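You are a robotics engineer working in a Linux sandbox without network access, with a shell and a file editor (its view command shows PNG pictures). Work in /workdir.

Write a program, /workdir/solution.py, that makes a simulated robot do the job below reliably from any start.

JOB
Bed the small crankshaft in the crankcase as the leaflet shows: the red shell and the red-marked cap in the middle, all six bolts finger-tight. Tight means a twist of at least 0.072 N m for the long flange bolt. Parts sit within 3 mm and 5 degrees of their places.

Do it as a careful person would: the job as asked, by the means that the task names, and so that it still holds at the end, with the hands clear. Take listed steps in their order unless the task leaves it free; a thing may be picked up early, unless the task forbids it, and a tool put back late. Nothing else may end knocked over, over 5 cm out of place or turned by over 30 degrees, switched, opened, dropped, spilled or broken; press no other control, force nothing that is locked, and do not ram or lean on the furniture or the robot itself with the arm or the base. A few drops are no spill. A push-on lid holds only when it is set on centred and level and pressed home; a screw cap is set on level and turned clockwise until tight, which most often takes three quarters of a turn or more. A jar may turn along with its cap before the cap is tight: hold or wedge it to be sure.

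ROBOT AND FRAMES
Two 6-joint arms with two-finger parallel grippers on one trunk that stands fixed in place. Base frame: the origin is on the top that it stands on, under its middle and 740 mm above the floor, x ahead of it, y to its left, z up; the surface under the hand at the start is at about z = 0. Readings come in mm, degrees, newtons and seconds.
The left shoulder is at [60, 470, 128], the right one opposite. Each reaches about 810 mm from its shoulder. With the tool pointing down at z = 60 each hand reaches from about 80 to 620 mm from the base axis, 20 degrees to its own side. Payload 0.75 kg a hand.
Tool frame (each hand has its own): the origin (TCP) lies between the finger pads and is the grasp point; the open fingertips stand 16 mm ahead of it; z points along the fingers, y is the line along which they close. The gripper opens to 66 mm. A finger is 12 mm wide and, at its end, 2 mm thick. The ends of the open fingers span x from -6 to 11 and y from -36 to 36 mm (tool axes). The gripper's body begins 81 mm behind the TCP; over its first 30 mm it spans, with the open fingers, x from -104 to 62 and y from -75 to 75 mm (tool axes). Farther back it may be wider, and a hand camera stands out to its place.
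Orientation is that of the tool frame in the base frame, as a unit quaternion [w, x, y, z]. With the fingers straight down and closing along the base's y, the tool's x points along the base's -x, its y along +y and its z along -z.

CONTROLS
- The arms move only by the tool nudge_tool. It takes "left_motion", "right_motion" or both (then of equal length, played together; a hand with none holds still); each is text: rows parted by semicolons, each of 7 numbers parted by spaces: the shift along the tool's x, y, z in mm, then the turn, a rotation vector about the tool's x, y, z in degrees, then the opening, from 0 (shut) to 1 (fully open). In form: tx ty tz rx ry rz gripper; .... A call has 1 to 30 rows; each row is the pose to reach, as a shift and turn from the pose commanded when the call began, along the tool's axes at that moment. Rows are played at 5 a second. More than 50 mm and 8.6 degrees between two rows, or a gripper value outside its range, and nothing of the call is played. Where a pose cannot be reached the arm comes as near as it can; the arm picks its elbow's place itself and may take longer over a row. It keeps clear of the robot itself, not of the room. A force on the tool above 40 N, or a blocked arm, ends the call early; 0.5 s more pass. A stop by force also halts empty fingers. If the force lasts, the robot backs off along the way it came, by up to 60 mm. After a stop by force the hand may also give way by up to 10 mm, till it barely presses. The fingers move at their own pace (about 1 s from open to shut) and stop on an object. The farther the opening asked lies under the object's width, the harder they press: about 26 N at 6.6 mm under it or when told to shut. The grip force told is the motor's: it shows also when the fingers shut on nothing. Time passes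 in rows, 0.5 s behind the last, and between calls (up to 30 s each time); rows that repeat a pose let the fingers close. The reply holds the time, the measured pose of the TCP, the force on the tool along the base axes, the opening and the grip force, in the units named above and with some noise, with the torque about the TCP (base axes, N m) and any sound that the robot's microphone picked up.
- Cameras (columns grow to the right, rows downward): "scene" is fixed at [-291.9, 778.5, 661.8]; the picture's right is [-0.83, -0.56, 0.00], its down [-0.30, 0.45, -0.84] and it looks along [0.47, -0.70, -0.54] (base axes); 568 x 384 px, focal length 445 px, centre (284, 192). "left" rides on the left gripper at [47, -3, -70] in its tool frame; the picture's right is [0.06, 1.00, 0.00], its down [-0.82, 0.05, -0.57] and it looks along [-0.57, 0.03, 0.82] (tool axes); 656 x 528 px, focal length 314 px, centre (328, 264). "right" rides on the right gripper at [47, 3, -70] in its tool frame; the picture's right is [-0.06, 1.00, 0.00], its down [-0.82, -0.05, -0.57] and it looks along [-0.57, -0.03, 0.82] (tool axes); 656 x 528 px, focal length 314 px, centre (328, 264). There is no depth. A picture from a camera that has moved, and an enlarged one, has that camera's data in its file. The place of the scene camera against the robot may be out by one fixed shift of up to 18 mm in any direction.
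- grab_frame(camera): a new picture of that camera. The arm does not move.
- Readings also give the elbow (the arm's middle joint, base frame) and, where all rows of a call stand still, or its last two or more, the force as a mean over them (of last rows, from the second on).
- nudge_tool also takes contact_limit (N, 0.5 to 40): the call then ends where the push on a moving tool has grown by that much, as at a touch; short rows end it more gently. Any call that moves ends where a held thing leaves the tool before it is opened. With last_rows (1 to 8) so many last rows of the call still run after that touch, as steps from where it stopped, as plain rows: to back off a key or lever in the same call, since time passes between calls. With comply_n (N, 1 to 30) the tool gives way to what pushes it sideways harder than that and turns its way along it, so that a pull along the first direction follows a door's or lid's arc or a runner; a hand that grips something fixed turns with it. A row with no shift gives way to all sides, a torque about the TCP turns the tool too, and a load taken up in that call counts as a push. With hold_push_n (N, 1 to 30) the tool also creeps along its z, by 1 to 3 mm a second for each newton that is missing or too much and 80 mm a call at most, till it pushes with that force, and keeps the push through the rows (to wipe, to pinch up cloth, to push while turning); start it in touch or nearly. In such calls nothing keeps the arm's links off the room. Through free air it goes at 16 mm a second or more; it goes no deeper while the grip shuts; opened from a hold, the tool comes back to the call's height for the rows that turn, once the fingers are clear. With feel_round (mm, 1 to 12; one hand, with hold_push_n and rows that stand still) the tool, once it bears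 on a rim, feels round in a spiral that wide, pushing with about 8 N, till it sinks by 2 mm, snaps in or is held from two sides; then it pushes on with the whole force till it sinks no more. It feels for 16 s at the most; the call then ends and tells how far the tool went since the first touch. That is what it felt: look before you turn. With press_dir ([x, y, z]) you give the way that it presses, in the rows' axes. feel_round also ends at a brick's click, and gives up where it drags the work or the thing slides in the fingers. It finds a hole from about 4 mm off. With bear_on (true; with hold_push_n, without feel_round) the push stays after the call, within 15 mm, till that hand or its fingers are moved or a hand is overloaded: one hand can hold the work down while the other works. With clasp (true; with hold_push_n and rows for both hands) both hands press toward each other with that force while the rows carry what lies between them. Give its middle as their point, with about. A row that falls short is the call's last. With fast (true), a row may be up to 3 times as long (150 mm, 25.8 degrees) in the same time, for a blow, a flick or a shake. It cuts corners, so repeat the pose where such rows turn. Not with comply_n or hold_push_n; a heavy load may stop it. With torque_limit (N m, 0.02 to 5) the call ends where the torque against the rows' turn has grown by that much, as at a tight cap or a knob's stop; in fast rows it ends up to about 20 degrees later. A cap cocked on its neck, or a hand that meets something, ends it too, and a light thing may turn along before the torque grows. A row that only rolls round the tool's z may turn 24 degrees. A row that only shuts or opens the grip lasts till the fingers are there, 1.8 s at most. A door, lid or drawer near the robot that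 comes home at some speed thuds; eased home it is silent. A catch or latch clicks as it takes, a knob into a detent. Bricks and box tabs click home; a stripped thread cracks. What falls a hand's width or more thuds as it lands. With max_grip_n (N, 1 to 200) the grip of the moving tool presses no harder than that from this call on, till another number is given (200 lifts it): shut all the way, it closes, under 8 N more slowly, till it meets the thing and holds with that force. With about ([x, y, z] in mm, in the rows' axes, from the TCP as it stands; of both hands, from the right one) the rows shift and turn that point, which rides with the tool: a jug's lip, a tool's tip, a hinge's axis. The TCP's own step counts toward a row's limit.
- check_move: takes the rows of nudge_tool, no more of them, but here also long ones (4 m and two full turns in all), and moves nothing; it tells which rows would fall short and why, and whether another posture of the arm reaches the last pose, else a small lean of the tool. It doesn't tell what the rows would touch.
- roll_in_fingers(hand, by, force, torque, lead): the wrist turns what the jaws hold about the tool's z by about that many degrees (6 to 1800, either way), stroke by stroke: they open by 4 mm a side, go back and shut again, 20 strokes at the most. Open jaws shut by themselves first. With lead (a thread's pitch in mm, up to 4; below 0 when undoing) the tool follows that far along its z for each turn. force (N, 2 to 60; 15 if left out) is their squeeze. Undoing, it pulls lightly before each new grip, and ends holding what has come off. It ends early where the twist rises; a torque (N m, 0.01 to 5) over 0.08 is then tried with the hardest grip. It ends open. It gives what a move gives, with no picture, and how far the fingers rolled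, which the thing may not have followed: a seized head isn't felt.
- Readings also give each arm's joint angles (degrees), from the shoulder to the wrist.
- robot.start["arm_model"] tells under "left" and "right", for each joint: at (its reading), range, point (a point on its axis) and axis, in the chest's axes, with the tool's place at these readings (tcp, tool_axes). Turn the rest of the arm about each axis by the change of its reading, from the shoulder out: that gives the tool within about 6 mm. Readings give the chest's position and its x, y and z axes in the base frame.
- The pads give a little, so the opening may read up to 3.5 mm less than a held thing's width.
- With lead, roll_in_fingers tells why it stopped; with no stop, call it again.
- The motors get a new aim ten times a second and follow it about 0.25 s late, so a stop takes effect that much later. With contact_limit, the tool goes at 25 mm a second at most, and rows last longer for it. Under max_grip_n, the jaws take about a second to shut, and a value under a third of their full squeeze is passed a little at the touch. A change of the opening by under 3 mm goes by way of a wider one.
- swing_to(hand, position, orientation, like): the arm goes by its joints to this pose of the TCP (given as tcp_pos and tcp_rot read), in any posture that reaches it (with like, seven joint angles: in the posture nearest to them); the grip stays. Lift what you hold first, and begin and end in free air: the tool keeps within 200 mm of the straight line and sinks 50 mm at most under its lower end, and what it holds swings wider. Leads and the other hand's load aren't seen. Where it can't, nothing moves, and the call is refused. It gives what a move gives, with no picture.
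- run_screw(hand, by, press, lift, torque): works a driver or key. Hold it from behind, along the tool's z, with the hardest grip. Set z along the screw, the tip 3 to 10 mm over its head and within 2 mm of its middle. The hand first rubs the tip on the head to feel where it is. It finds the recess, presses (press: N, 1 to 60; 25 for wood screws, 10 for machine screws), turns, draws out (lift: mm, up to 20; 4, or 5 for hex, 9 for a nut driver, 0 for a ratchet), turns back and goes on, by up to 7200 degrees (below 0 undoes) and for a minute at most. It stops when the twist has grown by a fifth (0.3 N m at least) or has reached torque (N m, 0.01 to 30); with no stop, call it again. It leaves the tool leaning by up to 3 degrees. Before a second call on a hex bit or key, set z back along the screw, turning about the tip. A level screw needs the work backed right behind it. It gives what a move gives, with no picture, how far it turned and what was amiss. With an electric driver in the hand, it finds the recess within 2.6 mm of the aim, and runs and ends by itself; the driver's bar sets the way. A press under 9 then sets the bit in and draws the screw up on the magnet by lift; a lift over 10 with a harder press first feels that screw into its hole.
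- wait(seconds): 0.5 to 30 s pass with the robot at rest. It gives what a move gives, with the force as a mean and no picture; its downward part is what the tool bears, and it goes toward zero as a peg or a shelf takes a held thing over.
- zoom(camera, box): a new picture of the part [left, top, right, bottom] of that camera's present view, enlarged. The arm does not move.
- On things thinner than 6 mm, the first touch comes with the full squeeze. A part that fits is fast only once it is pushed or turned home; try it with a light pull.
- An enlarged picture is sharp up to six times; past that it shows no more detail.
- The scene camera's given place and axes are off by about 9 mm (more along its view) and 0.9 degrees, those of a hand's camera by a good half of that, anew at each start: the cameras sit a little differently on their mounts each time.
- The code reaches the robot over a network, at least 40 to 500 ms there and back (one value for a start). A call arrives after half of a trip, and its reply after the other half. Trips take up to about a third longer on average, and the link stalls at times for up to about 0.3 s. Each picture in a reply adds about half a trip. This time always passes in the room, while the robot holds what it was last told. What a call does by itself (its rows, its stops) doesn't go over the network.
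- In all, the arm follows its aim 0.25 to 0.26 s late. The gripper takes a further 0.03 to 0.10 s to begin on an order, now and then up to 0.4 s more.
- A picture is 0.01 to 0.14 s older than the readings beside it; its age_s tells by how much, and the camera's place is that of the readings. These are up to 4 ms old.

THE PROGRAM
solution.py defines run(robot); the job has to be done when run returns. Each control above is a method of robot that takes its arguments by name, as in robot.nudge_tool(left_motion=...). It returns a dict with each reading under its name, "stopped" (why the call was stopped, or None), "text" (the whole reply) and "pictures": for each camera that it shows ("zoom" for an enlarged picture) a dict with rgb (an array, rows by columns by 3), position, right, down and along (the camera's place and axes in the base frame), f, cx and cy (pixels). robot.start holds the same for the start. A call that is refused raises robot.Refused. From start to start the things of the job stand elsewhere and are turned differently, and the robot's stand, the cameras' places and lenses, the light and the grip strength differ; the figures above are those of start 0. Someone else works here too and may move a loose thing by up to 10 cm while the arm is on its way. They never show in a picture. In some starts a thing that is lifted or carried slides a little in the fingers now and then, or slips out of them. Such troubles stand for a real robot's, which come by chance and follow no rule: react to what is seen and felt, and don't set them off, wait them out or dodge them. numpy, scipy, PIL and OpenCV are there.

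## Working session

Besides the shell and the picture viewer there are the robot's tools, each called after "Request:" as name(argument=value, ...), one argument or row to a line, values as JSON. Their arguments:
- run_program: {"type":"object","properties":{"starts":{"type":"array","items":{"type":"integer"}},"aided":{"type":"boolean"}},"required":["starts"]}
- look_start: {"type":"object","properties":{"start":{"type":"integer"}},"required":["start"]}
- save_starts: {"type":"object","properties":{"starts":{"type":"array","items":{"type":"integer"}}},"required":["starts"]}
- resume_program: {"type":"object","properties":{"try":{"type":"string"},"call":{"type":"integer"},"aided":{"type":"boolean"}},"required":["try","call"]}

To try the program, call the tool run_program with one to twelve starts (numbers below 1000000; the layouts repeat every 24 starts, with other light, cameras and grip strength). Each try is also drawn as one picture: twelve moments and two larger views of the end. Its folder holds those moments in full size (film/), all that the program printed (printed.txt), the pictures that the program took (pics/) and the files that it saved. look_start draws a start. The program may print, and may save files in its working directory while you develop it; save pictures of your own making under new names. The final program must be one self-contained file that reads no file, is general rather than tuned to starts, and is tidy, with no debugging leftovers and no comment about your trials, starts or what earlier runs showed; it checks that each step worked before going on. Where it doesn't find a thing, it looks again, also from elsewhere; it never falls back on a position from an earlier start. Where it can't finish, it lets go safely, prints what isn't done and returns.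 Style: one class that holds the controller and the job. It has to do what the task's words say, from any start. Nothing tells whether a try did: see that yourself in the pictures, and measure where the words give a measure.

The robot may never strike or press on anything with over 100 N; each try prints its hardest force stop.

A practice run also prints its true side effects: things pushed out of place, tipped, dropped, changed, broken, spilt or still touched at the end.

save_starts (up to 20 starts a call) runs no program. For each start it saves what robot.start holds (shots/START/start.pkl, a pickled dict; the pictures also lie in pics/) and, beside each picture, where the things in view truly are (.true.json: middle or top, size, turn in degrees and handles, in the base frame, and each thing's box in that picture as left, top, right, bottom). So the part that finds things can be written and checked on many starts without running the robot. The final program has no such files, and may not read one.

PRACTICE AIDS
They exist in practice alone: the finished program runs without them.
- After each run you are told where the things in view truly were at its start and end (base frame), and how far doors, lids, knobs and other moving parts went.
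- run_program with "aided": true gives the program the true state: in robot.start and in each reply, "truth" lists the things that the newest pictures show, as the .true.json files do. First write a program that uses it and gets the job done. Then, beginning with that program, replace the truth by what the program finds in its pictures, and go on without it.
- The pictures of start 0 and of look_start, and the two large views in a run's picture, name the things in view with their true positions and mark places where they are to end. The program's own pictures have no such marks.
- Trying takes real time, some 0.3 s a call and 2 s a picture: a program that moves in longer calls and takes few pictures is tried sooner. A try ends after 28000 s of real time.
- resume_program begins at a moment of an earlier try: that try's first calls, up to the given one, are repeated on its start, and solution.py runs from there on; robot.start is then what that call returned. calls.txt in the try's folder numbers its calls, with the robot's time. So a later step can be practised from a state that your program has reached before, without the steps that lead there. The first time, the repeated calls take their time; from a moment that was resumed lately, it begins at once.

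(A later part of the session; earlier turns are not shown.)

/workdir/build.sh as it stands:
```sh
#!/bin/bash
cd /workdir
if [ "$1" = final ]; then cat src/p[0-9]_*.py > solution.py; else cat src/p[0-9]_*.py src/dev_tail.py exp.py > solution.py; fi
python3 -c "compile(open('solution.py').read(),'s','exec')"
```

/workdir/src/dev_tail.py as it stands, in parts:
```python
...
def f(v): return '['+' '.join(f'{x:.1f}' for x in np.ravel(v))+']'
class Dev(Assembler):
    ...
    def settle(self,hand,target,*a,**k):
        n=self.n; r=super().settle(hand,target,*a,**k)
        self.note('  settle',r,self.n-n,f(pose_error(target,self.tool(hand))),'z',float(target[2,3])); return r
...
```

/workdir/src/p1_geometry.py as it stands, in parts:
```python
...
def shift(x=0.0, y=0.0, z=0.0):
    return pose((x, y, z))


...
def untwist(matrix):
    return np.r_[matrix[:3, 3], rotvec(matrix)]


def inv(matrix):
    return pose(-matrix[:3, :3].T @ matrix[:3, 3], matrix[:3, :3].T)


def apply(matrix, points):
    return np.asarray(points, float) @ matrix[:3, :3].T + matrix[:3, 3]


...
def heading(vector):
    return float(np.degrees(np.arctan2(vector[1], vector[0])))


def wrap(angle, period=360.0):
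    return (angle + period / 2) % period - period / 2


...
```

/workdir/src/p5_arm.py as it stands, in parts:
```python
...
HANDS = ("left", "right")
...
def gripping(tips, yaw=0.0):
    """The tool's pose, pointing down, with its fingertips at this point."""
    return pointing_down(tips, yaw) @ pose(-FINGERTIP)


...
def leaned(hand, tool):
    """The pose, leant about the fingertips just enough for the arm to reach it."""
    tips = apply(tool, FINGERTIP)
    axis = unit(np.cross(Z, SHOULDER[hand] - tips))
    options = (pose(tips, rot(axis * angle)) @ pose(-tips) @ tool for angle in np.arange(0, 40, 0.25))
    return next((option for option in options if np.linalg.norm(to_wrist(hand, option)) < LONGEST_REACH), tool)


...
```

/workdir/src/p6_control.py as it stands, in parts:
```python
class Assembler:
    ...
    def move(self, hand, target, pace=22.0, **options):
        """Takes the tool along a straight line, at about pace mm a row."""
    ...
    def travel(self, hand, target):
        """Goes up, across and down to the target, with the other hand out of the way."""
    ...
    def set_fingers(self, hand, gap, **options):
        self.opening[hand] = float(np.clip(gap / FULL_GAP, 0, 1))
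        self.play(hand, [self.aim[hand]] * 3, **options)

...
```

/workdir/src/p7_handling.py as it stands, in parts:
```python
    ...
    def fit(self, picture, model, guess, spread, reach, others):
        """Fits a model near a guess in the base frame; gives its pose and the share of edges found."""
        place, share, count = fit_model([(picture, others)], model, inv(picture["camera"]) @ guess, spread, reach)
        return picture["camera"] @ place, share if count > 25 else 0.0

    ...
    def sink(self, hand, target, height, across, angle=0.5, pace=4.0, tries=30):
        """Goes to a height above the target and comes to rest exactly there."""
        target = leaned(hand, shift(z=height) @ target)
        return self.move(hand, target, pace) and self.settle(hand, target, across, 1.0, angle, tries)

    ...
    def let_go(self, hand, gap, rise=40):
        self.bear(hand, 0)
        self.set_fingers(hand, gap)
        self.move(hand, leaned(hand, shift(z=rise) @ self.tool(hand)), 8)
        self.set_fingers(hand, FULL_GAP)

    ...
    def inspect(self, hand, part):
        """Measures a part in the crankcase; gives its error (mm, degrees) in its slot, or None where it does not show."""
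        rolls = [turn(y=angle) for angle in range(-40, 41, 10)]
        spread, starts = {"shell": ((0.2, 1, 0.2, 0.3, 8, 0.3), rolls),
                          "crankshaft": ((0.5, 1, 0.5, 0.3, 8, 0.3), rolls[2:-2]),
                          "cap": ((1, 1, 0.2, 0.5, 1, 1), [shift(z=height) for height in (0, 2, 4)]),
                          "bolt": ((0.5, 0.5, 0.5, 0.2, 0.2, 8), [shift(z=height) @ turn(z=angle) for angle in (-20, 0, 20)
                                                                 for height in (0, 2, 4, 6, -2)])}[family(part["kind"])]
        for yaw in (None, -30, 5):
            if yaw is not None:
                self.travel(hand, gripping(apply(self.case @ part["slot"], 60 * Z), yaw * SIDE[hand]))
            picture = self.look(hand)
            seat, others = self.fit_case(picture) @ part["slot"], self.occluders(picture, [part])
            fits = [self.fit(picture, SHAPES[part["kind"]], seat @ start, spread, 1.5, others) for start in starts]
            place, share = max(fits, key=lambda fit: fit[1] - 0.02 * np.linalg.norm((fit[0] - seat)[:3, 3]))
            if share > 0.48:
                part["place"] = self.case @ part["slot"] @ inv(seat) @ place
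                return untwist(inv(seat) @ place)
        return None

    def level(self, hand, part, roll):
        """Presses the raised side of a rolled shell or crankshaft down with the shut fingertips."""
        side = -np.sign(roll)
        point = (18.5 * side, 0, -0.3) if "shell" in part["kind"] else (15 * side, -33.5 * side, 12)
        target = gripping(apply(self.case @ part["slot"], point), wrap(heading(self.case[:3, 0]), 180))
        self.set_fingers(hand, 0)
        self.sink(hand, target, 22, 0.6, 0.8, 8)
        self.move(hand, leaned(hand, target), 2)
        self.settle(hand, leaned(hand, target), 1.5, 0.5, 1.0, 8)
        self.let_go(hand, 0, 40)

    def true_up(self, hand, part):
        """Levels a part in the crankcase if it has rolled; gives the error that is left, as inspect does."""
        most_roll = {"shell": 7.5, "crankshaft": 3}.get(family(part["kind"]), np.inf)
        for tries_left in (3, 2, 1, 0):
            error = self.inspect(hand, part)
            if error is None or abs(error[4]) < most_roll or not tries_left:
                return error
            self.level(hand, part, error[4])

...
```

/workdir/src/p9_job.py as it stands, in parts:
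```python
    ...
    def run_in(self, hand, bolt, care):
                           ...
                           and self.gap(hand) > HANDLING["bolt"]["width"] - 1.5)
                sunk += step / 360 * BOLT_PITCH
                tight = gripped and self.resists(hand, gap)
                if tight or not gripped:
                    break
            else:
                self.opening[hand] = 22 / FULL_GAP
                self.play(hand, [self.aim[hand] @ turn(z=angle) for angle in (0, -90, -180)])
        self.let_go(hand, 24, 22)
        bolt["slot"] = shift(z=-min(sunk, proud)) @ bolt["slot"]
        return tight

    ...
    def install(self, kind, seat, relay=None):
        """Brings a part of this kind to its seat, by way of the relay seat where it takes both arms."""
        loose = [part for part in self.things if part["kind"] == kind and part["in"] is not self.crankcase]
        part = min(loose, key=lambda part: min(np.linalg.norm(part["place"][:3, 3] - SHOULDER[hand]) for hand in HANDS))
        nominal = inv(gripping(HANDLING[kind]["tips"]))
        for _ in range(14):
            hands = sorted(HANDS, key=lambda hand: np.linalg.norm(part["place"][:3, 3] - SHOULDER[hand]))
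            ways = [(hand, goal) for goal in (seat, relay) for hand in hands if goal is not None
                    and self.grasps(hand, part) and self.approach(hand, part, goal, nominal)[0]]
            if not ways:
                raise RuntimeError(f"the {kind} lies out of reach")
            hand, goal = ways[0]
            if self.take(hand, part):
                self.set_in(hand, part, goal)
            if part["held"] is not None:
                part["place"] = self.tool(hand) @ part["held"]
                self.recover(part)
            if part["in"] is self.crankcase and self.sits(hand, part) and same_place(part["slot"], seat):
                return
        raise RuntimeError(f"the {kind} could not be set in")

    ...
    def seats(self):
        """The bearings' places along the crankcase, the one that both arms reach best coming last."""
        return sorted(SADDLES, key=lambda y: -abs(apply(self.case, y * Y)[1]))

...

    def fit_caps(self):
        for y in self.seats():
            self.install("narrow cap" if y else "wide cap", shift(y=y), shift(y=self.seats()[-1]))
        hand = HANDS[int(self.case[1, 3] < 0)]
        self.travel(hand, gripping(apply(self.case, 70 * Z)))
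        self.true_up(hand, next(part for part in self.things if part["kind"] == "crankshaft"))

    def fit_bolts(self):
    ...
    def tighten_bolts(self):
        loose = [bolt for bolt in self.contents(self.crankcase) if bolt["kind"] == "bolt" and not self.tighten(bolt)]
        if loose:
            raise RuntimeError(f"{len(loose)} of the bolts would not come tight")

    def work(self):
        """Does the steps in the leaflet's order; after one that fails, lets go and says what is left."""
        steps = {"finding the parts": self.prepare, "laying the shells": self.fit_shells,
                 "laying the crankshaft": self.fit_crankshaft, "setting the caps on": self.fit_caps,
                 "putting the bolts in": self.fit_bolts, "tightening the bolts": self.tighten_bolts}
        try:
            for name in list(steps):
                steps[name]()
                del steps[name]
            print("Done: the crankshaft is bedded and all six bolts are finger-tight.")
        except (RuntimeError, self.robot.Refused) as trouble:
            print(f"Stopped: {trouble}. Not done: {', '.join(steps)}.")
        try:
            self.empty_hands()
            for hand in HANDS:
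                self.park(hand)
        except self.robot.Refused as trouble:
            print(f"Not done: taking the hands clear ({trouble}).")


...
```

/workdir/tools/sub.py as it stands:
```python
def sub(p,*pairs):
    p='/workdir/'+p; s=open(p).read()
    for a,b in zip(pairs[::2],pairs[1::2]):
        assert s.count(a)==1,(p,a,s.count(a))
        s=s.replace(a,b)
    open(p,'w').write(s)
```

```bash
cd /workdir && python3 - <<'EOF'
import sys; sys.path.insert(0,'tools')
from sub import sub
sub('src/p7_handling.py',
"""            place, share = max(fits, key=lambda fit: fit[1] - 0.02 * np.linalg.norm((fit[0] - seat)[:3, 3]))
""","""            doubt = (0.02, 0.02, 0.02, 0, 0.002, 0)
            place, share = max(fits, key=lambda fit: fit[1] - np.linalg.norm(untwist(inv(seat) @ fit[0]) * doubt))
""")
sub('src/p8_recovery.py',"""        self.let_go(hand, 24, 22)
""","""        self.set_fingers(hand, 24)
        self.let_go(hand, 24, 22)
""")
sub('src/p9_job.py',"for _ in range(14):","for _ in range(20):")
EOF
grep -n "MARK" runs/039_start35/notes.txt | sed -n 6,10p
cat > exp.py <<'EOF'
RESUME=('039_start35',460)
def experiment(d):
    hand = HANDS[int(d.case[1, 3] < 0)]
    crank=next(part for part in d.things if part["kind"] == "crankshaft")
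    def tr(): return [(t['centre'],t['tilt']) for t in d.reading['truth'] if t['name']=='small crankshaft']
    d.travel(hand, gripping(apply(d.case, 70 * Z)))
    e=d.inspect(hand,crank); print('before',f(e),tr())
    d.level(hand,crank,e[4]); e=d.inspect(hand,crank); print('after',f(e),tr())
    d.level(hand,crank,-e[4]); e=d.inspect(hand,crank); print('other side',f(e),tr())
    d.level(hand,crank,e[4]); e=d.inspect(hand,crank); print('again',f(e),tr())
    print('\n'.join(d.lines))
EOF
./build.sh
```

```text
87:342 t591 MARK install narrow cap
104:410 t692 MARK install wide cap
121:460 t769 MARK install bolt
137:515 t851 MARK install bolt
153:568 t929 MARK install boltTraceback (most recent call last):
  File "<stdin>", line 8, in <module>
  File "/workdir/tools/sub.py", line 4, in sub
    assert s.count(a)==1,(p,a,s.count(a))
           ^^^^^^^^^^^^^
AssertionError: ('/workdir/src/p8_recovery.py', '        self.let_go(hand, 24, 22)\n', 0)
```

Request:
resume_program(
  try="039_start35",
  call=460,
  aided=true,
)

```text
start 35: the program ran to its end; ended at 859 s after 56 calls; force stops 0; side effects: none; picture: runs/041_start35/film.png
truly, at the start (base frame, mm): small crankshaft middle [47.0, -249.0, 42.0], turned 83.0 degrees; copper bearing shell middle [261.0, -265.0, 21.0], turned 110.0 degrees; narrow main cap middle [37.0, 295.0, 14.0], turned 100.0 degrees; red bearing shell middle [226.0, -167.0, 21.0], turned 110.0 degrees; wide main cap middle [65.0, 211.0, 14.0], turned 92.0 degrees; copper bearing shell middle [244.0, -216.0, 21.0], turned 110.0 degrees; narrow main cap middle [209.0, 245.0, 14.0], turned 54.0 degrees; long flange bolt middle [341.0, 151.0, 29.0], turned 89.0 degrees; long flange bolt middle [295.0,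 151.0, 29.0], turned 89.0 degrees; long flange bolt middle [341.0, 197.0, 29.0], turned 89.0 degrees; long flange bolt middle [295.0, 197.0, 29.0], turned 89.0 degrees; long flange bolt middle [342.0, 243.0, 29.0], turned 89.0 degrees; long flange bolt middle [296.0, 243.0, 29.0], turned 89.0 degrees; shell holder middle [244.0, -216.0, 12.0], turned 110.0 degrees; long bolt holder middle [318.0, 197.0, 15.0], turned 89.0 degrees; crankshaft holder middle [48.0, -240.0, 19.0], turned 83.0 degrees
truly, at the end (base frame, mm): small crankshaft middle [140.0, 10.0, 72.0], turned 90.0 degrees; narrow main cap middle [140.0, 86.0, 86.0], turned 90.0 degrees; wide main cap middle [140.0, 20.0, 86.0], turned 90.0 degrees; narrow main cap middle [140.0, -45.0, 86.0], turned 90.0 degrees; long flange bolt middle [341.0, 151.0, 29.0], turned 89.0 degrees; long flange bolt middle [295.0, 151.0, 29.0], turned 89.0 degrees; long flange bolt middle [341.0, 197.0, 29.0], turned 89.0 degrees; long flange bolt middle [295.0, 197.0, 29.0], turned 89.0 degrees; long flange bolt middle [342.0, 243.0, 29.0], turned 89.0 degrees; long flange bolt middle [296.0, 243.0, 29.0], turned 89.0 degrees; shell holder middle [244.0, -215.0, 12.0], turned 110.0 degrees; crankshaft holder middle [48.0, -240.0, 19.0], turned 83.0 degrees; long bolt holder middle [318.0, 197.0, 15.0], turned 89.0 degrees; leaflet middle [-189.0, 36.0, 133.0], turned 86.0 degrees
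before [-0.1 0.7 -0.1 -0.2 -3.8 -0.0] [([140.0, 10.0, 72.0], 4)]
464 t773 LEVEL crankshaft -3.84
after [-0.3 0.7 -0.4 0.0 5.4 -0.0] [([140.0, 10.0, 72.0], 5)]
484 t805 LEVEL crankshaft -5.38
other side [-0.2 0.7 -0.3 0.0 5.1 -0.1] [([140.0, 10.0, 72.0], 5)]
498 t828 LEVEL crankshaft 5.12
again [-0.1 0.6 0.0 -0.1 -3.8 -0.1] [([140.0, 10.0, 72.0], 4)]
464 t773  case [-0.0 -0.9 0.1 -0.1 -0.1 0.0]
464 t773 INSPECT crankshaft [0.0 0.0 0.0] 0.67 [-0.1 0.7 -0.1 -0.2 -3.8 -0.0]
464 t773 LEVEL crankshaft -3.84
469 t782   settle True 3 [-0.2 0.5 -0.6 0.3 0.2 0.3] z 121.97
478 t796   settle False 8 [0.4 0.1 0.7 -0.2 0.1 0.0] z 99.97
478 t796  let go at [15.4 -33.4 11.3] gap 0.0 F [0.5, -1.8, 1.3]
484 t805  case [0.4 -0.6 0.4 0.0 -0.2 -0.0]
484 t805 INSPECT crankshaft [0.0 0.0 0.0] 0.67 [-0.3 0.7 -0.4 0.0 5.4 -0.0]
484 t805 LEVEL crankshaft -5.38
488 t812   settle True 2 [0.1 0.1 0.5 -0.2 -0.1 0.1] z 121.97
492 t820   settle True 3 [0.3 0.9 0.0 0.3 0.1 0.2] z 99.97
492 t820  let go at [15.3 -32.6 12.0] gap 0.2 F [0.4, -1.5, -1.2]
498 t828  case [0.4 -0.2 0.3 -0.0 -0.1 0.0]
498 t828 INSPECT crankshaft [0.0 0.0 0.0] 0.67 [-0.2 0.7 -0.3 0.0 5.1 -0.1]
498 t828 LEVEL crankshaft 5.12
501 t836   settle True 1 [-0.2 -0.1 0.2 -0.2 0.1 0.0] z 121.97
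510 t850   settle False 8 [-1.7 -0.2 1.1 -0.0 0.2 -0.1] z 99.97
510 t850  let go at [-16.7 33.3 10.9] gap 0.0 F [-0.1, 0.3, -0.5]
516 t859  case [-0.2 -1.1 -0.1 -0.1 -0.2 0.1]
516 t859 INSPECT crankshaft [0.0 0.0 0.0] 0.72 [-0.1 0.6 0.0 -0.1 -3.8 -0.1]
real 72 cpu 4 MB 120
```

```bash
cd /workdir && grep -n "let_go(hand, 24, 22)" src/*.py; python3 - <<'EOF'
import sys; sys.path.insert(0,'tools')
from sub import sub
sub('src/p9_job.py',"""        self.let_go(hand, 24, 22)
""","""        self.set_fingers(hand, 24)
        self.let_go(hand, 24, 22)
""")
sub('src/p9_job.py',"for _ in range(14):","for _ in range(20):")
sub('src/p7_handling.py','''        """Presses the raised side of a rolled shell or crankshaft down with the shut fingertips."""
        side = -np.sign(roll)
        point = (18.5 * side, 0, -0.3) if "shell" in part["kind"] else (15 * side, -33.5 * side, 12)
        target = gripping(apply(self.case @ part["slot"], point), wrap(heading(self.case[:3, 0]), 180))
        self.set_fingers(hand, 0)
        self.sink(hand, target, 22, 0.6, 0.8, 8)
        self.move(hand, leaned(hand, target), 2)
        self.settle(hand, leaned(hand, target), 1.5, 0.5, 1.0, 8)
        self.let_go(hand, 0, 40)
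''','''        """Presses a shell's raised rim down with the shut fingertips, or both pins of the crankshaft with open ones."""
        point, yaw, gap = ((-18.5 * np.sign(roll), 0, -0.3), 0, 0) if "shell" in part["kind"] else ((0, 0, 11.3), 27, 64)
        target = gripping(apply(self.case @ part["slot"], point), wrap(heading(self.case[:3, 0]), 180) + yaw)
        self.set_fingers(hand, gap)
        self.sink(hand, target, 22, 0.6, 0.3, 8)
        self.move(hand, leaned(hand, target), 2)
        self.settle(hand, leaned(hand, target), 1.5, 0.5, 1.0, 6)
        self.let_go(hand, gap, 40)
''')
EOF
cat > exp.py <<'EOF'
RESUME=('039_start35',460)
def experiment(d):
    hand = HANDS[int(d.case[1, 3] < 0)]
    crank=next(part for part in d.things if part["kind"] == "crankshaft")
    def tr(): return [(t['centre'],t['tilt']) for t in d.reading['truth'] if t['name']=='small crankshaft']
    d.travel(hand, gripping(apply(d.case, 70 * Z)))
    e=d.inspect(hand,crank); print('before',f(e),tr())
    for h,side in ((hand,0),(hand,1),('right',-1),('right',1)):
        if side:
            d.travel(h, gripping(apply(d.case, 70 * Z)))
            T=gripping(apply(d.case,(15*side,-33.5*side,9.5)),wrap(heading(d.case[:3,0]),180))
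            d.set_fingers(h,0); d.sink(h,T,22,.6,.8,8); d.move(h,T,2); d.let_go(h,0,40); e=d.inspect(h,crank); print('rolled',f(e),tr())
        d.level(h,crank,e[4]); e=d.inspect(h,crank); print('after',f(e),tr())
    print('\n'.join(l for l in d.lines if 'let go' in l or 'False' in l))
EOF
./build.sh
```

```text
src/p9_job.py:39:        self.let_go(hand, 24, 22)
```

Request:
resume_program(
  try="039_start35",
  call=460,
  aided=true,
)

```text
start 35: the program ran to its end; ended at 981 s after 128 calls; force stops 0; side effects: none; picture: runs/042_start35/film.png
truly, at the start (base frame, mm): small crankshaft middle [47.0, -249.0, 42.0], turned 83.0 degrees; copper bearing shell middle [261.0, -265.0, 21.0], turned 110.0 degrees; narrow main cap middle [37.0, 295.0, 14.0], turned 100.0 degrees; red bearing shell middle [226.0, -167.0, 21.0], turned 110.0 degrees; wide main cap middle [65.0, 211.0, 14.0], turned 92.0 degrees; copper bearing shell middle [244.0, -216.0, 21.0], turned 110.0 degrees; narrow main cap middle [209.0, 245.0, 14.0], turned 54.0 degrees; long flange bolt middle [341.0, 151.0, 29.0], turned 89.0 degrees; long flange bolt middle [295.0, 151.0, 29.0], turned 89.0 degrees; long flange bolt middle [341.0, 197.0, 29.0], turned 89.0 degrees; long flange bolt middle [295.0, 197.0, 29.0], turned 89.0 degrees; long flange bolt middle [342.0, 243.0, 29.0], turned 89.0 degrees; long flange bolt middle [296.0, 243.0, 29.0], turned 89.0 degrees; shell holder middle [244.0, -216.0, 12.0], turned 110.0 degrees; long bolt holder middle [318.0, 197.0, 15.0], turned 89.0 degrees; crankshaft holder middle [48.0, -240.0, 19.0], turned 83.0 degrees
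truly, at the end (base frame, mm): small crankshaft middle [140.0, 11.0, 72.0], turned 90.0 degrees; narrow main cap middle [140.0, 86.0, 86.0], turned 90.0 degrees; wide main cap middle [140.0, 20.0, 86.0], turned 90.0 degrees; narrow main cap middle [140.0, -45.0, 86.0], turned 90.0 degrees; long flange bolt middle [341.0, 151.0, 29.0], turned 89.0 degrees; long flange bolt middle [295.0, 151.0, 29.0], turned 89.0 degrees; long flange bolt middle [341.0, 197.0, 29.0], turned 89.0 degrees; long flange bolt middle [295.0, 197.0, 29.0], turned 89.0 degrees; long flange bolt middle [342.0, 243.0, 29.0], turned 89.0 degrees; long flange bolt middle [296.0, 243.0, 29.0], turned 89.0 degrees; long bolt holder middle [318.0, 197.0, 15.0], turned 89.0 degrees; shell holder middle [244.0, -215.0, 12.0], turned 110.0 degrees; crankshaft holder middle [48.0, -240.0, 19.0], turned 83.0 degrees; leaflet middle [-189.0, 36.0, 133.0], turned 86.0 degrees
before [-0.2 0.7 -0.1 -0.2 -3.7 -0.0] [([140.0, 10.0, 72.0], 4)]
464 t773 LEVEL crankshaft -3.71
after [-0.2 0.5 -0.1 -0.1 0.4 -0.0] [([140.0, 10.0, 72.0], 0)]
rolled [-0.3 0.7 -0.5 0.1 1.7 -0.1] [([140.0, 10.0, 72.0], 2)]
501 t833 LEVEL crankshaft 1.74
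after [-0.2 0.7 -0.0 -0.1 1.2 -0.0] [([140.0, 10.0, 72.0], 1)]
rolled [-0.2 0.4 -0.1 -0.1 -1.7 0.0] [([140.0, 10.0, 72.0], 2)]
536 t896 LEVEL crankshaft -1.65
after [-0.1 0.3 0.0 -0.1 0.1 -0.1] [([140.0, 10.0, 72.0], 0)]
rolled [-0.2 -0.1 -0.3 0.1 12.3 -0.0] [([140.0, 11.0, 72.0], 12)]
567 t949 LEVEL crankshaft 12.29
after [-0.2 -0.5 -0.0 -0.2 3.0 0.0] [([140.0, 11.0, 72.0], 3)]
479 t796   settle False 6 [0.5 0.5 -0.9 0.1 0.0 0.0] z 99.27
479 t796  let go at [0.5 0.5 12.2] gap 66.1 F [-0.7, 2.9, -0.2]
495 t824  let go at [15.5 -33.3 12.0] gap 0.4 F [-2.5, 3.7, 0.5]
515 t856   settle False 6 [0.2 0.7 -0.8 0.4 -0.0 0.0] z 99.27
515 t856  let go at [0.2 0.8 12.1] gap 65.8 F [1.0, -8.0, 4.8]
530 t887  let go at [-15.8 34.1 11.9] gap 0.0 F [0.1, -0.5, -1.3]
547 t915   settle False 6 [0.6 0.0 -1.0 -0.0 -0.2 -0.0] z 99.27
547 t915  let go at [0.6 -0.0 12.3] gap 65.8 F [0.2, 3.1, 2.6]
561 t940  let go at [17.1 -34.8 8.8] gap 0.0 F [2.3, 12.7, 2.0]
582 t973   settle False 6 [-1.6 0.8 -1.3 0.1 0.2 0.1] z 99.27
582 t973  let go at [-1.7 0.8 12.6] gap 66.3 F [0.9, 4.9, 3.2]
real 143 cpu 6 MB 121
```

```bash
cd /workdir && python3 - <<'EOF'
import sys; sys.path.insert(0,'tools')
from sub import sub
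sub('src/p9_job.py','''    def fit_caps(self):
        for y in self.seats():
            self.install("narrow cap" if y else "wide cap", shift(y=y), shift(y=self.seats()[-1]))
        hand = HANDS[int(self.case[1, 3] < 0)]
        self.travel(hand, gripping(apply(self.case, 70 * Z)))
        self.true_up(hand, next(part for part in self.things if part["kind"] == "crankshaft"))
''','''    def check_crankshaft(self):
        """Levels the crankshaft, which turns freely in its bearings; tells whether its throws lie level."""
        hand = HANDS[int(self.case[1, 3] < 0)]
        self.travel(hand, gripping(apply(self.case, 70 * Z)))
        error = self.true_up(hand, next(part for part in self.things if part["kind"] == "crankshaft"))
        return error is not None and abs(error[4]) < 5

    def fit_caps(self):
        for y in self.seats():
            self.install("narrow cap" if y else "wide cap", shift(y=y), shift(y=self.seats()[-1]))
        self.check_crankshaft()
''','''            raise RuntimeError(f"{len(loose)} of the bolts would not come tight")
''','''            raise RuntimeError(f"{len(loose)} of the bolts would not come tight")
        if not self.check_crankshaft():
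            print("Not confirmed: that the crankshaft's throws lie level.")
''',"        except (RuntimeError, self.robot.Refused) as trouble:","        except Exception as trouble:",
"        except self.robot.Refused as trouble:","        except Exception as trouble:")
sub('src/p7_handling.py','"crankshaft": 3}','"crankshaft": 2.5}')
EOF
cat > tools/lint.py <<'EOF'
import ast,re,collections
src=open('/workdir/solution.py').read(); t=ast.parse(src)
words=collections.Counter(re.findall(r'[A-Za-z_]\w*',src))
for n in ast.walk(t):
    if isinstance(n,ast.FunctionDef):
        if words[n.name]<2: print('unused def',n.name)
        loads={x.id for x in ast.walk(n) if isinstance(x,ast.Name) and isinstance(x.ctx,ast.Load)}
        for x in ast.walk(n):
            if isinstance(x,ast.Name) and isinstance(x.ctx,ast.Store) and x.id not in loads and x.id!='_': print('unused var',n.name,x.id)
        for a in n.args.args:
            if a.arg not in loads and a.arg!='self': print('unused arg',n.name,a.arg)
for n in t.body:
    if isinstance(n,ast.Assign):
        for x in ast.walk(n.targets[0]):
            if isinstance(x,ast.Name) and words[x.id]<2: print('unused const',x.id)
    if isinstance(n,(ast.Import,ast.ImportFrom)):
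        for a in n.names:
            if words[a.asname or a.name]<2: print('unused import',a.name)
import builtins
defined={x.id for x in ast.walk(t) if isinstance(x,ast.Name) and isinstance(x.ctx,ast.Store)}|{x.name for x in ast.walk(t) if isinstance(x,(ast.FunctionDef,ast.ClassDef,ast.ExceptHandler))}|{x.arg for x in ast.walk(t) if isinstance(x,ast.arg)}|{(a.asname or a.name) for x in ast.walk(t) if isinstance(x,(ast.Import,ast.ImportFrom)) for a in x.names}|set(dir(builtins))
for x in ast.walk(t):
    if isinstance(x,ast.Name) and x.id not in defined: print('undefined',x.id,x.lineno)
L=src.split('\n'); print(len(L),'lines;',sum(len(l)>120 for l in L),'over 120;',sum(len(l)>125 for l in L),'over 125; longest',max(map(len,L)))
EOF
./build.sh final; python3 tools/lint.py; cat src/p1_geometry.py src/p3_models.py
```

```text
unused def run
unused def __init__
unused def lay_shell
unused arg lay_shell seat
unused def lay_crankshaft
unused def lay_cap
unused arg lay_cap seat
unused def lay_bolt
unused arg lay_bolt part
unused arg lay_bolt seat
1904 lines; 31 over 120; 3 over 125; longest 128
import contextlib
import itertools

import cv2
import numpy as np
from scipy import ndimage
from scipy.optimize import least_squares
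from scipy.spatial import ConvexHull
from scipy.spatial.transform import Rotation

X, Y, Z = np.eye(3)


# ---------------------------------------------------------------- rigid motions (mm, degrees)

def rot(vector):
    return Rotation.from_rotvec(np.radians(vector)).as_matrix()


def rotvec(matrix):
    return np.degrees(Rotation.from_matrix(matrix[:3, :3]).as_rotvec())


def pose(position=(0, 0, 0), rotation=np.eye(3)):
    out = np.eye(4)
    out[:3, :3], out[:3, 3] = rotation, position
    return out


def shift(x=0.0, y=0.0, z=0.0):
    return pose((x, y, z))


def turn(x=0.0, y=0.0, z=0.0):
    return pose(rotation=rot((x, y, z)))


def twist(six):
    return pose(six[:3], rot(six[3:]))


def untwist(matrix):
    return np.r_[matrix[:3, 3], rotvec(matrix)]


def inv(matrix):
    return pose(-matrix[:3, :3].T @ matrix[:3, 3], matrix[:3, :3].T)


def apply(matrix, points):
    return np.asarray(points, float) @ matrix[:3, :3].T + matrix[:3, 3]


def unit(vectors):
    vectors = np.asarray(vectors, float)
    return vectors / np.maximum(np.linalg.norm(vectors, axis=-1, keepdims=True), 1e-9)


def heading(vector):
    return float(np.degrees(np.arctan2(vector[1], vector[0])))


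def wrap(angle, period=360.0):
    return (angle + period / 2) % period - period / 2


def same_place(first, second):
    return np.linalg.norm((first - second)[:3, 3]) < 7.5


def angle_between(a, b):
    return float(np.degrees(np.arccos(np.clip(unit(a) @ unit(b), -1, 1))))


# ---------------------------------------------------------------- the parts
# All frames have y along the crankshaft and z up. The crankcase's origin is the middle of the
# middle bearing, on the parting plane; the flywheel end is -y and the label lies at -x.

SADDLES = (-66.0, 0.0, 66.0)
BOLT_X = 26.5
CASE_HOLES = np.array([(x, y, 0) for y in SADDLES for x in (-BOLT_X, BOLT_X)]
                      + [(x, y, 0) for y in (-66, -33, 0, 33, 66) for x in (-54.5, 54.5)], float)


def crankcase_shape():
    edges = [arc(hole, 4.0 if index < 6 else 2.5, cue=DARK) for index, hole in enumerate(CASE_HOLES)]
    solids = []
    for y in SADDLES:
        half = 9 if y else 11
        edges += [arc((0, y + side * half, 0), 17, X, -Z, (5, 175), step=2.5) for side in (-1, 1)]
        for s in (-1, 1):
            solids += [box((s * 36.3, s * 50.2), (y - half, y + half), (-1, 5)),
                       box((s * 17, s * 44), (y - half, y + half), (-30, 0))]
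            edges += [line((s * 18, y + side * half, 0), (s * 35, y + side * half, 0), step=2) for side in (-1, 1)]
    for s in (-1, 1):
        solids.append(box((s * 44, s * 59), (-75, 75), (-6, 0)))
        edges.append(line((s * 59, -70, 0), (s * 59, 70, 0), step=3))
        edges += [line((s * 44, side * 13, 0), (s * 44, side * 55, 0), step=2.5) for side in (-1, 1)]
    return shape(edges, solids)


def outline(half_x, half_y, height, corner=5):
    """The top rim of a holder's plate."""
    return [edge for s in (-1, 1) for edge in (
        line((s * half_x, corner - half_y, height), (s * half_x, half_y - corner, height), s * X, cue=BRIGHT, step=2.5),
        line((corner - half_x, s * half_y, height), (half_x - corner, s * half_y, height), s * Y, cue=BRIGHT, step=2.5))]


def shell_shape(half):
    """The origin is on the axis; the open side is up."""
    edges = []
    for s in (-1, 1):
        edges += [arc((0, s * half, 0), 15.2, X, -Z, (3, 177), -s * Y, WARM, s * Y),
                  arc((0, s * half, 0), 15.35, X, -Z, (3, 177), s * Y, WARM),
                  line((s * 15.2, 1 - half, 0), (s * 15.2, half - 1, 0), s * X, cue=WARM, step=1),
                  line((s * 17, 1 - half, 0), (s * 17, half - 1, 0))]
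    solids = [solid([(r * np.cos(b), y, -r * np.sin(b)) for r in (15.6, 17) for y in (-half, half)
                     for b in np.radians(np.clip((a - 4, a + 26), 0, 180))]) for a in np.arange(0, 180, 22.5)]
    return shape(edges, solids)


def shell_holder_shape():
    solids = [box((-21, 21), (y - 5.5, y + 5.5), (7, 13)) for y in (-52, 0, 52)]
    solids += [box((s * 16, s * 21), (y - 5.5, y + 5.5), (7, 24.5)) for y in (-52, 0, 52) for s in (-1, 1)]
    return shape(outline(26, 72, 7), solids)


def crankshaft_shape():
    """The origin is the middle of the middle journal; the flange is at -y, the keyway on top."""
    edges, solids, rounds = [], [], []
    corner, tangent = 57.7, 72.4
    for s in (-1, 1):
        pin = -s * X
        flank = np.cos(np.radians(tangent)) * pin + np.sin(np.radians(tangent)) * Z
        profile = [31 * (np.sin(a) * Z - np.cos(a) * pin) for a in np.radians(np.linspace(-corner, corner, 9))]
        profile += [15 * pin + 15.5 * (np.sin(a) * Z + np.cos(a) * pin)
                    for a in np.radians(np.linspace(-tangent, tangent, 9))]
        for inner, outer in ((11.5, 20.5), (46.5, 55.4)):
            solids.append(solid([point + s * y * Y for point in profile for y in (inner + 0.5, outer - 0.5)]))
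            edges.append(line(profile[8] + s * (inner + 1) * Y, profile[8] + s * (outer - 1) * Y))
            for y, chamfer in ((inner, 1), (inner + 1, 0), (outer - 1, 0), (outer, 1)):
                edges += [arc(s * y * Y, 31 - chamfer, -pin, Z, (2 - corner, corner - 2), step=2),
                          arc(s * y * Y + 15 * pin, 15.5 - chamfer, pin, Z, (-tangent, tangent), step=2),
                          line(s * y * Y + profile[8] - chamfer * flank,
                               s * y * Y + 15 * pin + (15.5 - chamfer) * flank, step=2)]
        rounds += [(15 * pin + s * 20.5 * Y, 15 * pin + s * 46.5 * Y, 12, ANY), (s * 55.4 * Y, s * 78 * Y, 15, ANY)]
    rounds += [(-11.5 * Y, 11.5 * Y, 15, ANY), (-78 * Y, -85 * Y, 22.5, ANY), (78 * Y, 104 * Y, 11, ANY)]
    for start, end, radius, _ in rounds:
        solids.append(rod(start, end, radius, 16))
        edges += [arc(start, radius, X, Z, step=2), arc(end, radius, X, Z, step=2)]
    return shape(edges, solids, rounds)


def cap_shape(half, marked):
    """The origin is on the bearing's axis, in the face that the cap stands on."""
    arch = half - 0.8
    edges = []
    solids = [solid([(s * x, t * arch, z) for s in (-1, 1) for t in (-1, 1)
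                     for x, z in ((18.8, 14), (18.8, 24.7), (6, 28.5))])]
    for s in (-1, 1):
        solids += [box((s * 16, s * 36), (-half, half), (0, 14)), box((s * 18.8, s * 36), (-half, half), (0, 27.6))]
        for inset, z in ((0.55, 28), (0, 27.45)):
            edges += [line((s * x, 2 - half, z), (s * x, half - 2, z)) for x in (36 - inset, 18.7 + inset)]
            edges += [line((s * 20.5, t * (half - inset), z), (s * 34, t * (half - inset), z)) for t in (-1, 1)]
        edges += [arc((s * BOLT_X, 0, 28), 5, step=0.9), arc((s * BOLT_X, 0, 27.5), 4.5, cue=DARK, step=0.9),
                  line((s * 36, 2 - half, 0), (s * 36, half - 2, 0), facing=s * X),
                  line((-6, s * arch, 28.5), (6, s * arch, 28.5)),
                  arc((0, s * half, 0), 15.15, X, Z, (10, 170), s * Y, step=2)]
        for t in (-1, 1):
            edges += [line((s * 20, t * half, 0), (s * 34, t * half, 0), facing=t * Y),
                      line((s * 17.8, t * arch, 25), (s * 6, t * arch, 28.5)),
                      line((s * 35.5, t * (half - 0.3), 2), (s * 35.5, t * (half - 0.3), 26), facing=s * X, step=2.5)]
        if marked:
            edges += [line((s * 7, -4.5, 28.6), (s * 7, 4.5, 28.6), s * X, cue=WARM),
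                      line((-4, s * 7.5, 28.6), (4, s * 7.5, 28.6), s * Y, cue=WARM)]
    return shape(edges, solids)


def bolt_shape():
    """The origin is under the flange; two flats of the head face along y."""
    angle = np.radians(np.arange(7) * 60)
    corners = np.c_[np.cos(angle), np.sin(angle), 0 * angle] / np.cos(np.pi / 6)
    edges = [line(flat * a + z * Z, flat * b + z * Z, unit(a + b), facing * unit(a + b), step=1)
             for a, b in zip(corners, corners[1:]) for flat, z, facing in ((6.5, 1.4, 1), (6.5, 9.2, 0), (5.87, 10.45, 0))]
    edges += [arc(0.5 * Z, 8.3, cue=DARK, step=1), arc(1.4 * Z, 7.55, step=1), arc(-39.5 * Z, 3.4, cue=DARK, step=0.7)]
    solids = [solid([flat * corner + z * Z for corner in corners[:6] for flat, z in ((6.5, 1.4), (6.5, 9.2), (5.87, 10.45))]),
              rod(0 * Z, 0.9 * Z, 8.5, 20), rod(-39 * Z, 0 * Z, 3.4)]
    return shape(edges, solids, [(-38.5 * Z, -14 * Z, 3.4, DARK)])


def finger_shape(gap):
    """Both fingers in the tool frame: the outline that the hand's camera sees."""
    edges, solids = [], []
    for s, y, thick in ((-1, gap / 2 - 0.07, 1.76), (1, gap / 2 - 0.07, 1.53)):
        def corner(near, outer, back):
            return (7.8 + 0.2 * back if near else -2.1 - 0.36 * back,
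                    s * (y + thick + 0.445 * back if outer else y + 0.1 * back), 16 - back)
        edges += [line(corner(1, 0, 0), corner(0, 0, 0), -s * Y, cue=DARK, step=0.7),
                  line(corner(1, 0, 0), corner(1, 1, 0), Z, cue=DARK, step=0.4),
                  line(corner(1, 1, 1), corner(1, 1, 30), s * Y, cue=DARK, step=1),
                  line(corner(0, 0, 1), corner(0, 0, 35), -s * Y, cue=DARK, step=1)]
        solids += [solid([corner(near, outer, back) for near in (0, 1) for outer in (0, 1) for back in (0, 85)]),
                   box((0, 22), (s * (y + 8), s * (y + 60)), (-65, -32))]
    return {**shape(edges), "hiders": {"solids": solids, "margin": -0.8}}


def finger_outline(gap):
    """Points on the fingers, in the tool frame."""
    return np.array([(x, s * (gap / 2 + thick), 16 - back) for back in (2, 8, 16, 26, 40) for s in (-1, 1)
                     for x in (7.8 + 0.2 * back, -2.1 - 0.36 * back) for thick in (0, 1.7 + 0.445 * back)])


def combine(members):
    """One model of several, each given with its pose."""
    edges, solids, rounds = [], [], []
    for model, place in members:
        turned = model["edges"][:, :12].reshape(-1, 4, 3) @ place[:3, :3].T
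        turned[:, 0] += place[:3, 3]
        edges.append(np.c_[turned.reshape(-1, 12), model["edges"][:, 12]])
        solids += [planes @ inv(place) for planes in model["solids"]]
        rounds += [(apply(place, start), apply(place, end), *rest) for start, end, *rest in model["rounds"]]
    return shape(edges, solids, rounds)


def family(kind):
    return kind.split()[-1]


def fallen_shape(kind):
    """A part's model for any way of lying; "core" are points inside it, "floors" the heights that it may lie on."""
    model, half, extra = SHAPES[kind], HALF_WIDTHS.get(kind), []
    if kind == "bolt":
        rounds = [(-38.5 * Z, -1 * Z, 3.4, DARK), (2 * Z, 9 * Z, 7.1, DARK)]
        edges = [arc(-39.4 * Z, 3.2, cue=DARK, outward=-Z, step=0.7), arc(10.2 * Z, 6.4, cue=DARK, outward=Z),
                 arc(0.4 * Z, 8.3, cue=DARK)]
        solids = [rod(start - Z, end + Z, radius) for start, end, radius, _ in rounds] + [rod(0 * Z, Z, 8.4, 20)]
        return {**shape(edges, solids, rounds), "core": np.arange(-35, 8, 4)[:, None] * Z, "floors": (0, 7, 30),
                "dark": True}
    core = np.arange(-80, 100, 15)[:, None] * Y
    for s, t in itertools.product((-1, 1), repeat=2):
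        if "shell" in kind:
            core = arc(0 * Z, 16, X, -Z, (0, 180), step=5)[:, :3]
            extra += [arc((0, t * half, 0), 17, s * X, -Z, (3, 90))]
        if "cap" in kind:
            core = np.array([(x, 0, z) for x in (-30, -22, 22, 30) for z in (6, 22)] + [(x, 0, 21) for x in (-12, 0, 12)])
            extra += [line((s * x, t * half, 2), (s * x, t * half, 26), facing=t * Y) for x in (36, 18.7)]
            extra += [arc((0, t * half, 0), 16.6, s * X, Z, (5, 90), t * Y, WARM),
                      line((s * 16, t * half, 0), (s * 34, t * half, 0), facing=-Z),
                      line((s * 36, 0, 0), (s * 36, t * (half - 1), 0), facing=-Z),
                      arc((s * BOLT_X, 0, 0), 4.5, X, t * Y, (0, 180), -Z, DARK)]
    return {**shape([model["edges"]] + extra, model["solids"], model["rounds"]), "core": core, "floors": (0, 7)}


def resting(model, up):
    """The pose of a part that lies on the bench with this direction of its own pointing up."""
    axis = np.cross(up, Z)
    return pose(-(model["edges"][:, :3] @ unit(up)).min() * Z, rot((unit(axis) if axis.any() else Y) * angle_between(up, Z)))


CASE = crankcase_shape()
CASE_HEIGHT = 72.0
CAP_HEIGHT = 28.0
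HALF_WIDTHS = {"red shell": 10.8, "copper shell": 8.8, "wide cap": 10.5, "narrow cap": 8.5}
SHAPES = {"crankcase": CASE, "red shell": shell_shape(10.8), "copper shell": shell_shape(8.8), "crankshaft": crankshaft_shape(),
          "wide cap": cap_shape(10.5, True), "narrow cap": cap_shape(8.5, False), "bolt": bolt_shape(),
          "shell holder": shell_holder_shape(),
          "crankshaft holder": shape(outline(36, 85, 7)),
          "bolt holder": shape(outline(42, 66, 30), [box((-42, 42), (-66, 66), (0, 30))])}
CONTENTS = {"shell holder": [("red shell" if y < 0 else "copper shell", shift(0, y, 30)) for y in (-52, 0, 52)],
            "crankshaft holder": [("crankshaft", shift(z=42))],
            "bolt holder": [("bolt", shift(x, y, 44)) for x in (-23, 23) for y in (-46, 0, 46)]}
FOOTPRINTS = {"crankcase": (80, 113), "mast": (50, 50), "shell holder": (26, 72), "crankshaft holder": (36, 104),
              "bolt holder": (42, 66), "wide cap": (36, 11), "narrow cap": (36, 9)}
ON_THE_BENCH = ("shell holder", "bolt holder", "wide cap", "narrow cap", "narrow cap", "crankshaft holder")

# Where the fingertips take each part and how wide it reads there, its weight (N), the turn after which it
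# looks the same, the room that the fingers get round it and how far above its seat it is looked at.
HANDLING = {kind: dict(zip(("tips", "width", "weight", "period", "room", "hover"), row)) for kind, *row in (
    ("red shell", (0, 0, -19), 21.0, 0.0, 180, 14, 28),
    ("copper shell", (0, 0, -19), 16.8, 0.0, 180, 14, 28),
    ("crankshaft", (0, 0, 10), 41.0, 13.0, 360, 12, 45),
    ("wide cap", (0, 0, 23.5), 21.4, 2.2, 180, 6, 38),
    ("narrow cap", (0, 0, 23.5), 17.2, 1.8, 180, 6, 38),
    ("bolt", (-2.8, 0, 4), 12.0, 0.0, 60, 11, 39))}
BOLT_PROUD = 8.0
BOLT_PITCH = 1.25
SEATS = {"shell": [shift(y=y) for y in SADDLES], "crankshaft": [np.eye(4)], "cap": [shift(y=y) for y in SADDLES],
         "bolt": [shift(x, y, CAP_HEIGHT + BOLT_PROUD) for x in (-BOLT_X, BOLT_X) for y in SADDLES]}

# The directions that can point up when a part has fallen, each with the turn after which it looks the same.
LYING = X + 0.11 * Z
WAYS_UP = {"cap": ((Z, 180), (Y, 360), (-Z, 180), (X, 360)), "shell": ((Z, 180), (-Z, 180), (Y, 360)),
           "bolt": ((LYING, 360), (-Z, 10)), "crankshaft": ((Z, 360),)}

# What the hand must keep out of, beside the solids of the models.
BULK = {"crankcase": [box((-61, 61), (-88, 88), (-72, 0)), box((-80, 80), (-113, 113), (-72, -64))],
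        "shell holder": [box((-26, 26), (-72, 72), (0, 7))],
        "crankshaft holder": [box((-36, 36), (-85, 85), (0, 7))]}
HAND_OUTLINE = np.array([(x, y, z) for x in (-35, 35) for y in (-75, -25, 25, 75) for z in (-81, -130)]
                        + [(-104, 0, -81), (-70, 0, -81), (68, 0, -70), (0, -40, -200), (0, 40, -200)])
MAST_FOOT = [rod(0 * Z, 60 * Z, 58)]


def regrips(kind):
    """For each way up of a fallen part: where the fingers take it, the axis along which they close, its width
    there and the way up in which they put it down. All is in the part's frame."""
    width = HANDLING[kind]["width"]
    return [(unit(up), np.array(point, float), closing, width, unit(onto)) for up, point, closing, width, onto in {
        "cap": [(Z, (0, 0, 21), Y, width, Z), (Z, (26.5, 0, 20), Y, width, Z), (Y, (26.5, 0, 14), Z, 28, X),
                (-Y, (26.5, 0, 14), Z, 28, X), (-Z, (26.5, 0, 14), Y, width, X), (X, (26.5, 0, 14), Y, width, Z)],
        "shell": [(Z, (11, 0, -12), Y, width, Z), (-Z, (8, 0, -8), Y, width, X), (Y, (0, 0, -0.5), X, 34, Z),
                  (-Y, (0, 0, -0.5), X, 34, Z)],
        "bolt": [(LYING, (0.8, 0, -20), Y, 7, Z), (LYING, (0.8, 0, -27), Y, 7, LYING), (-Z, (0, 0, -22), Y, 7, LYING)],
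        "crankshaft": [(Z, (0, 0, 12), Y, width, Z)]}[family(kind)]]
```

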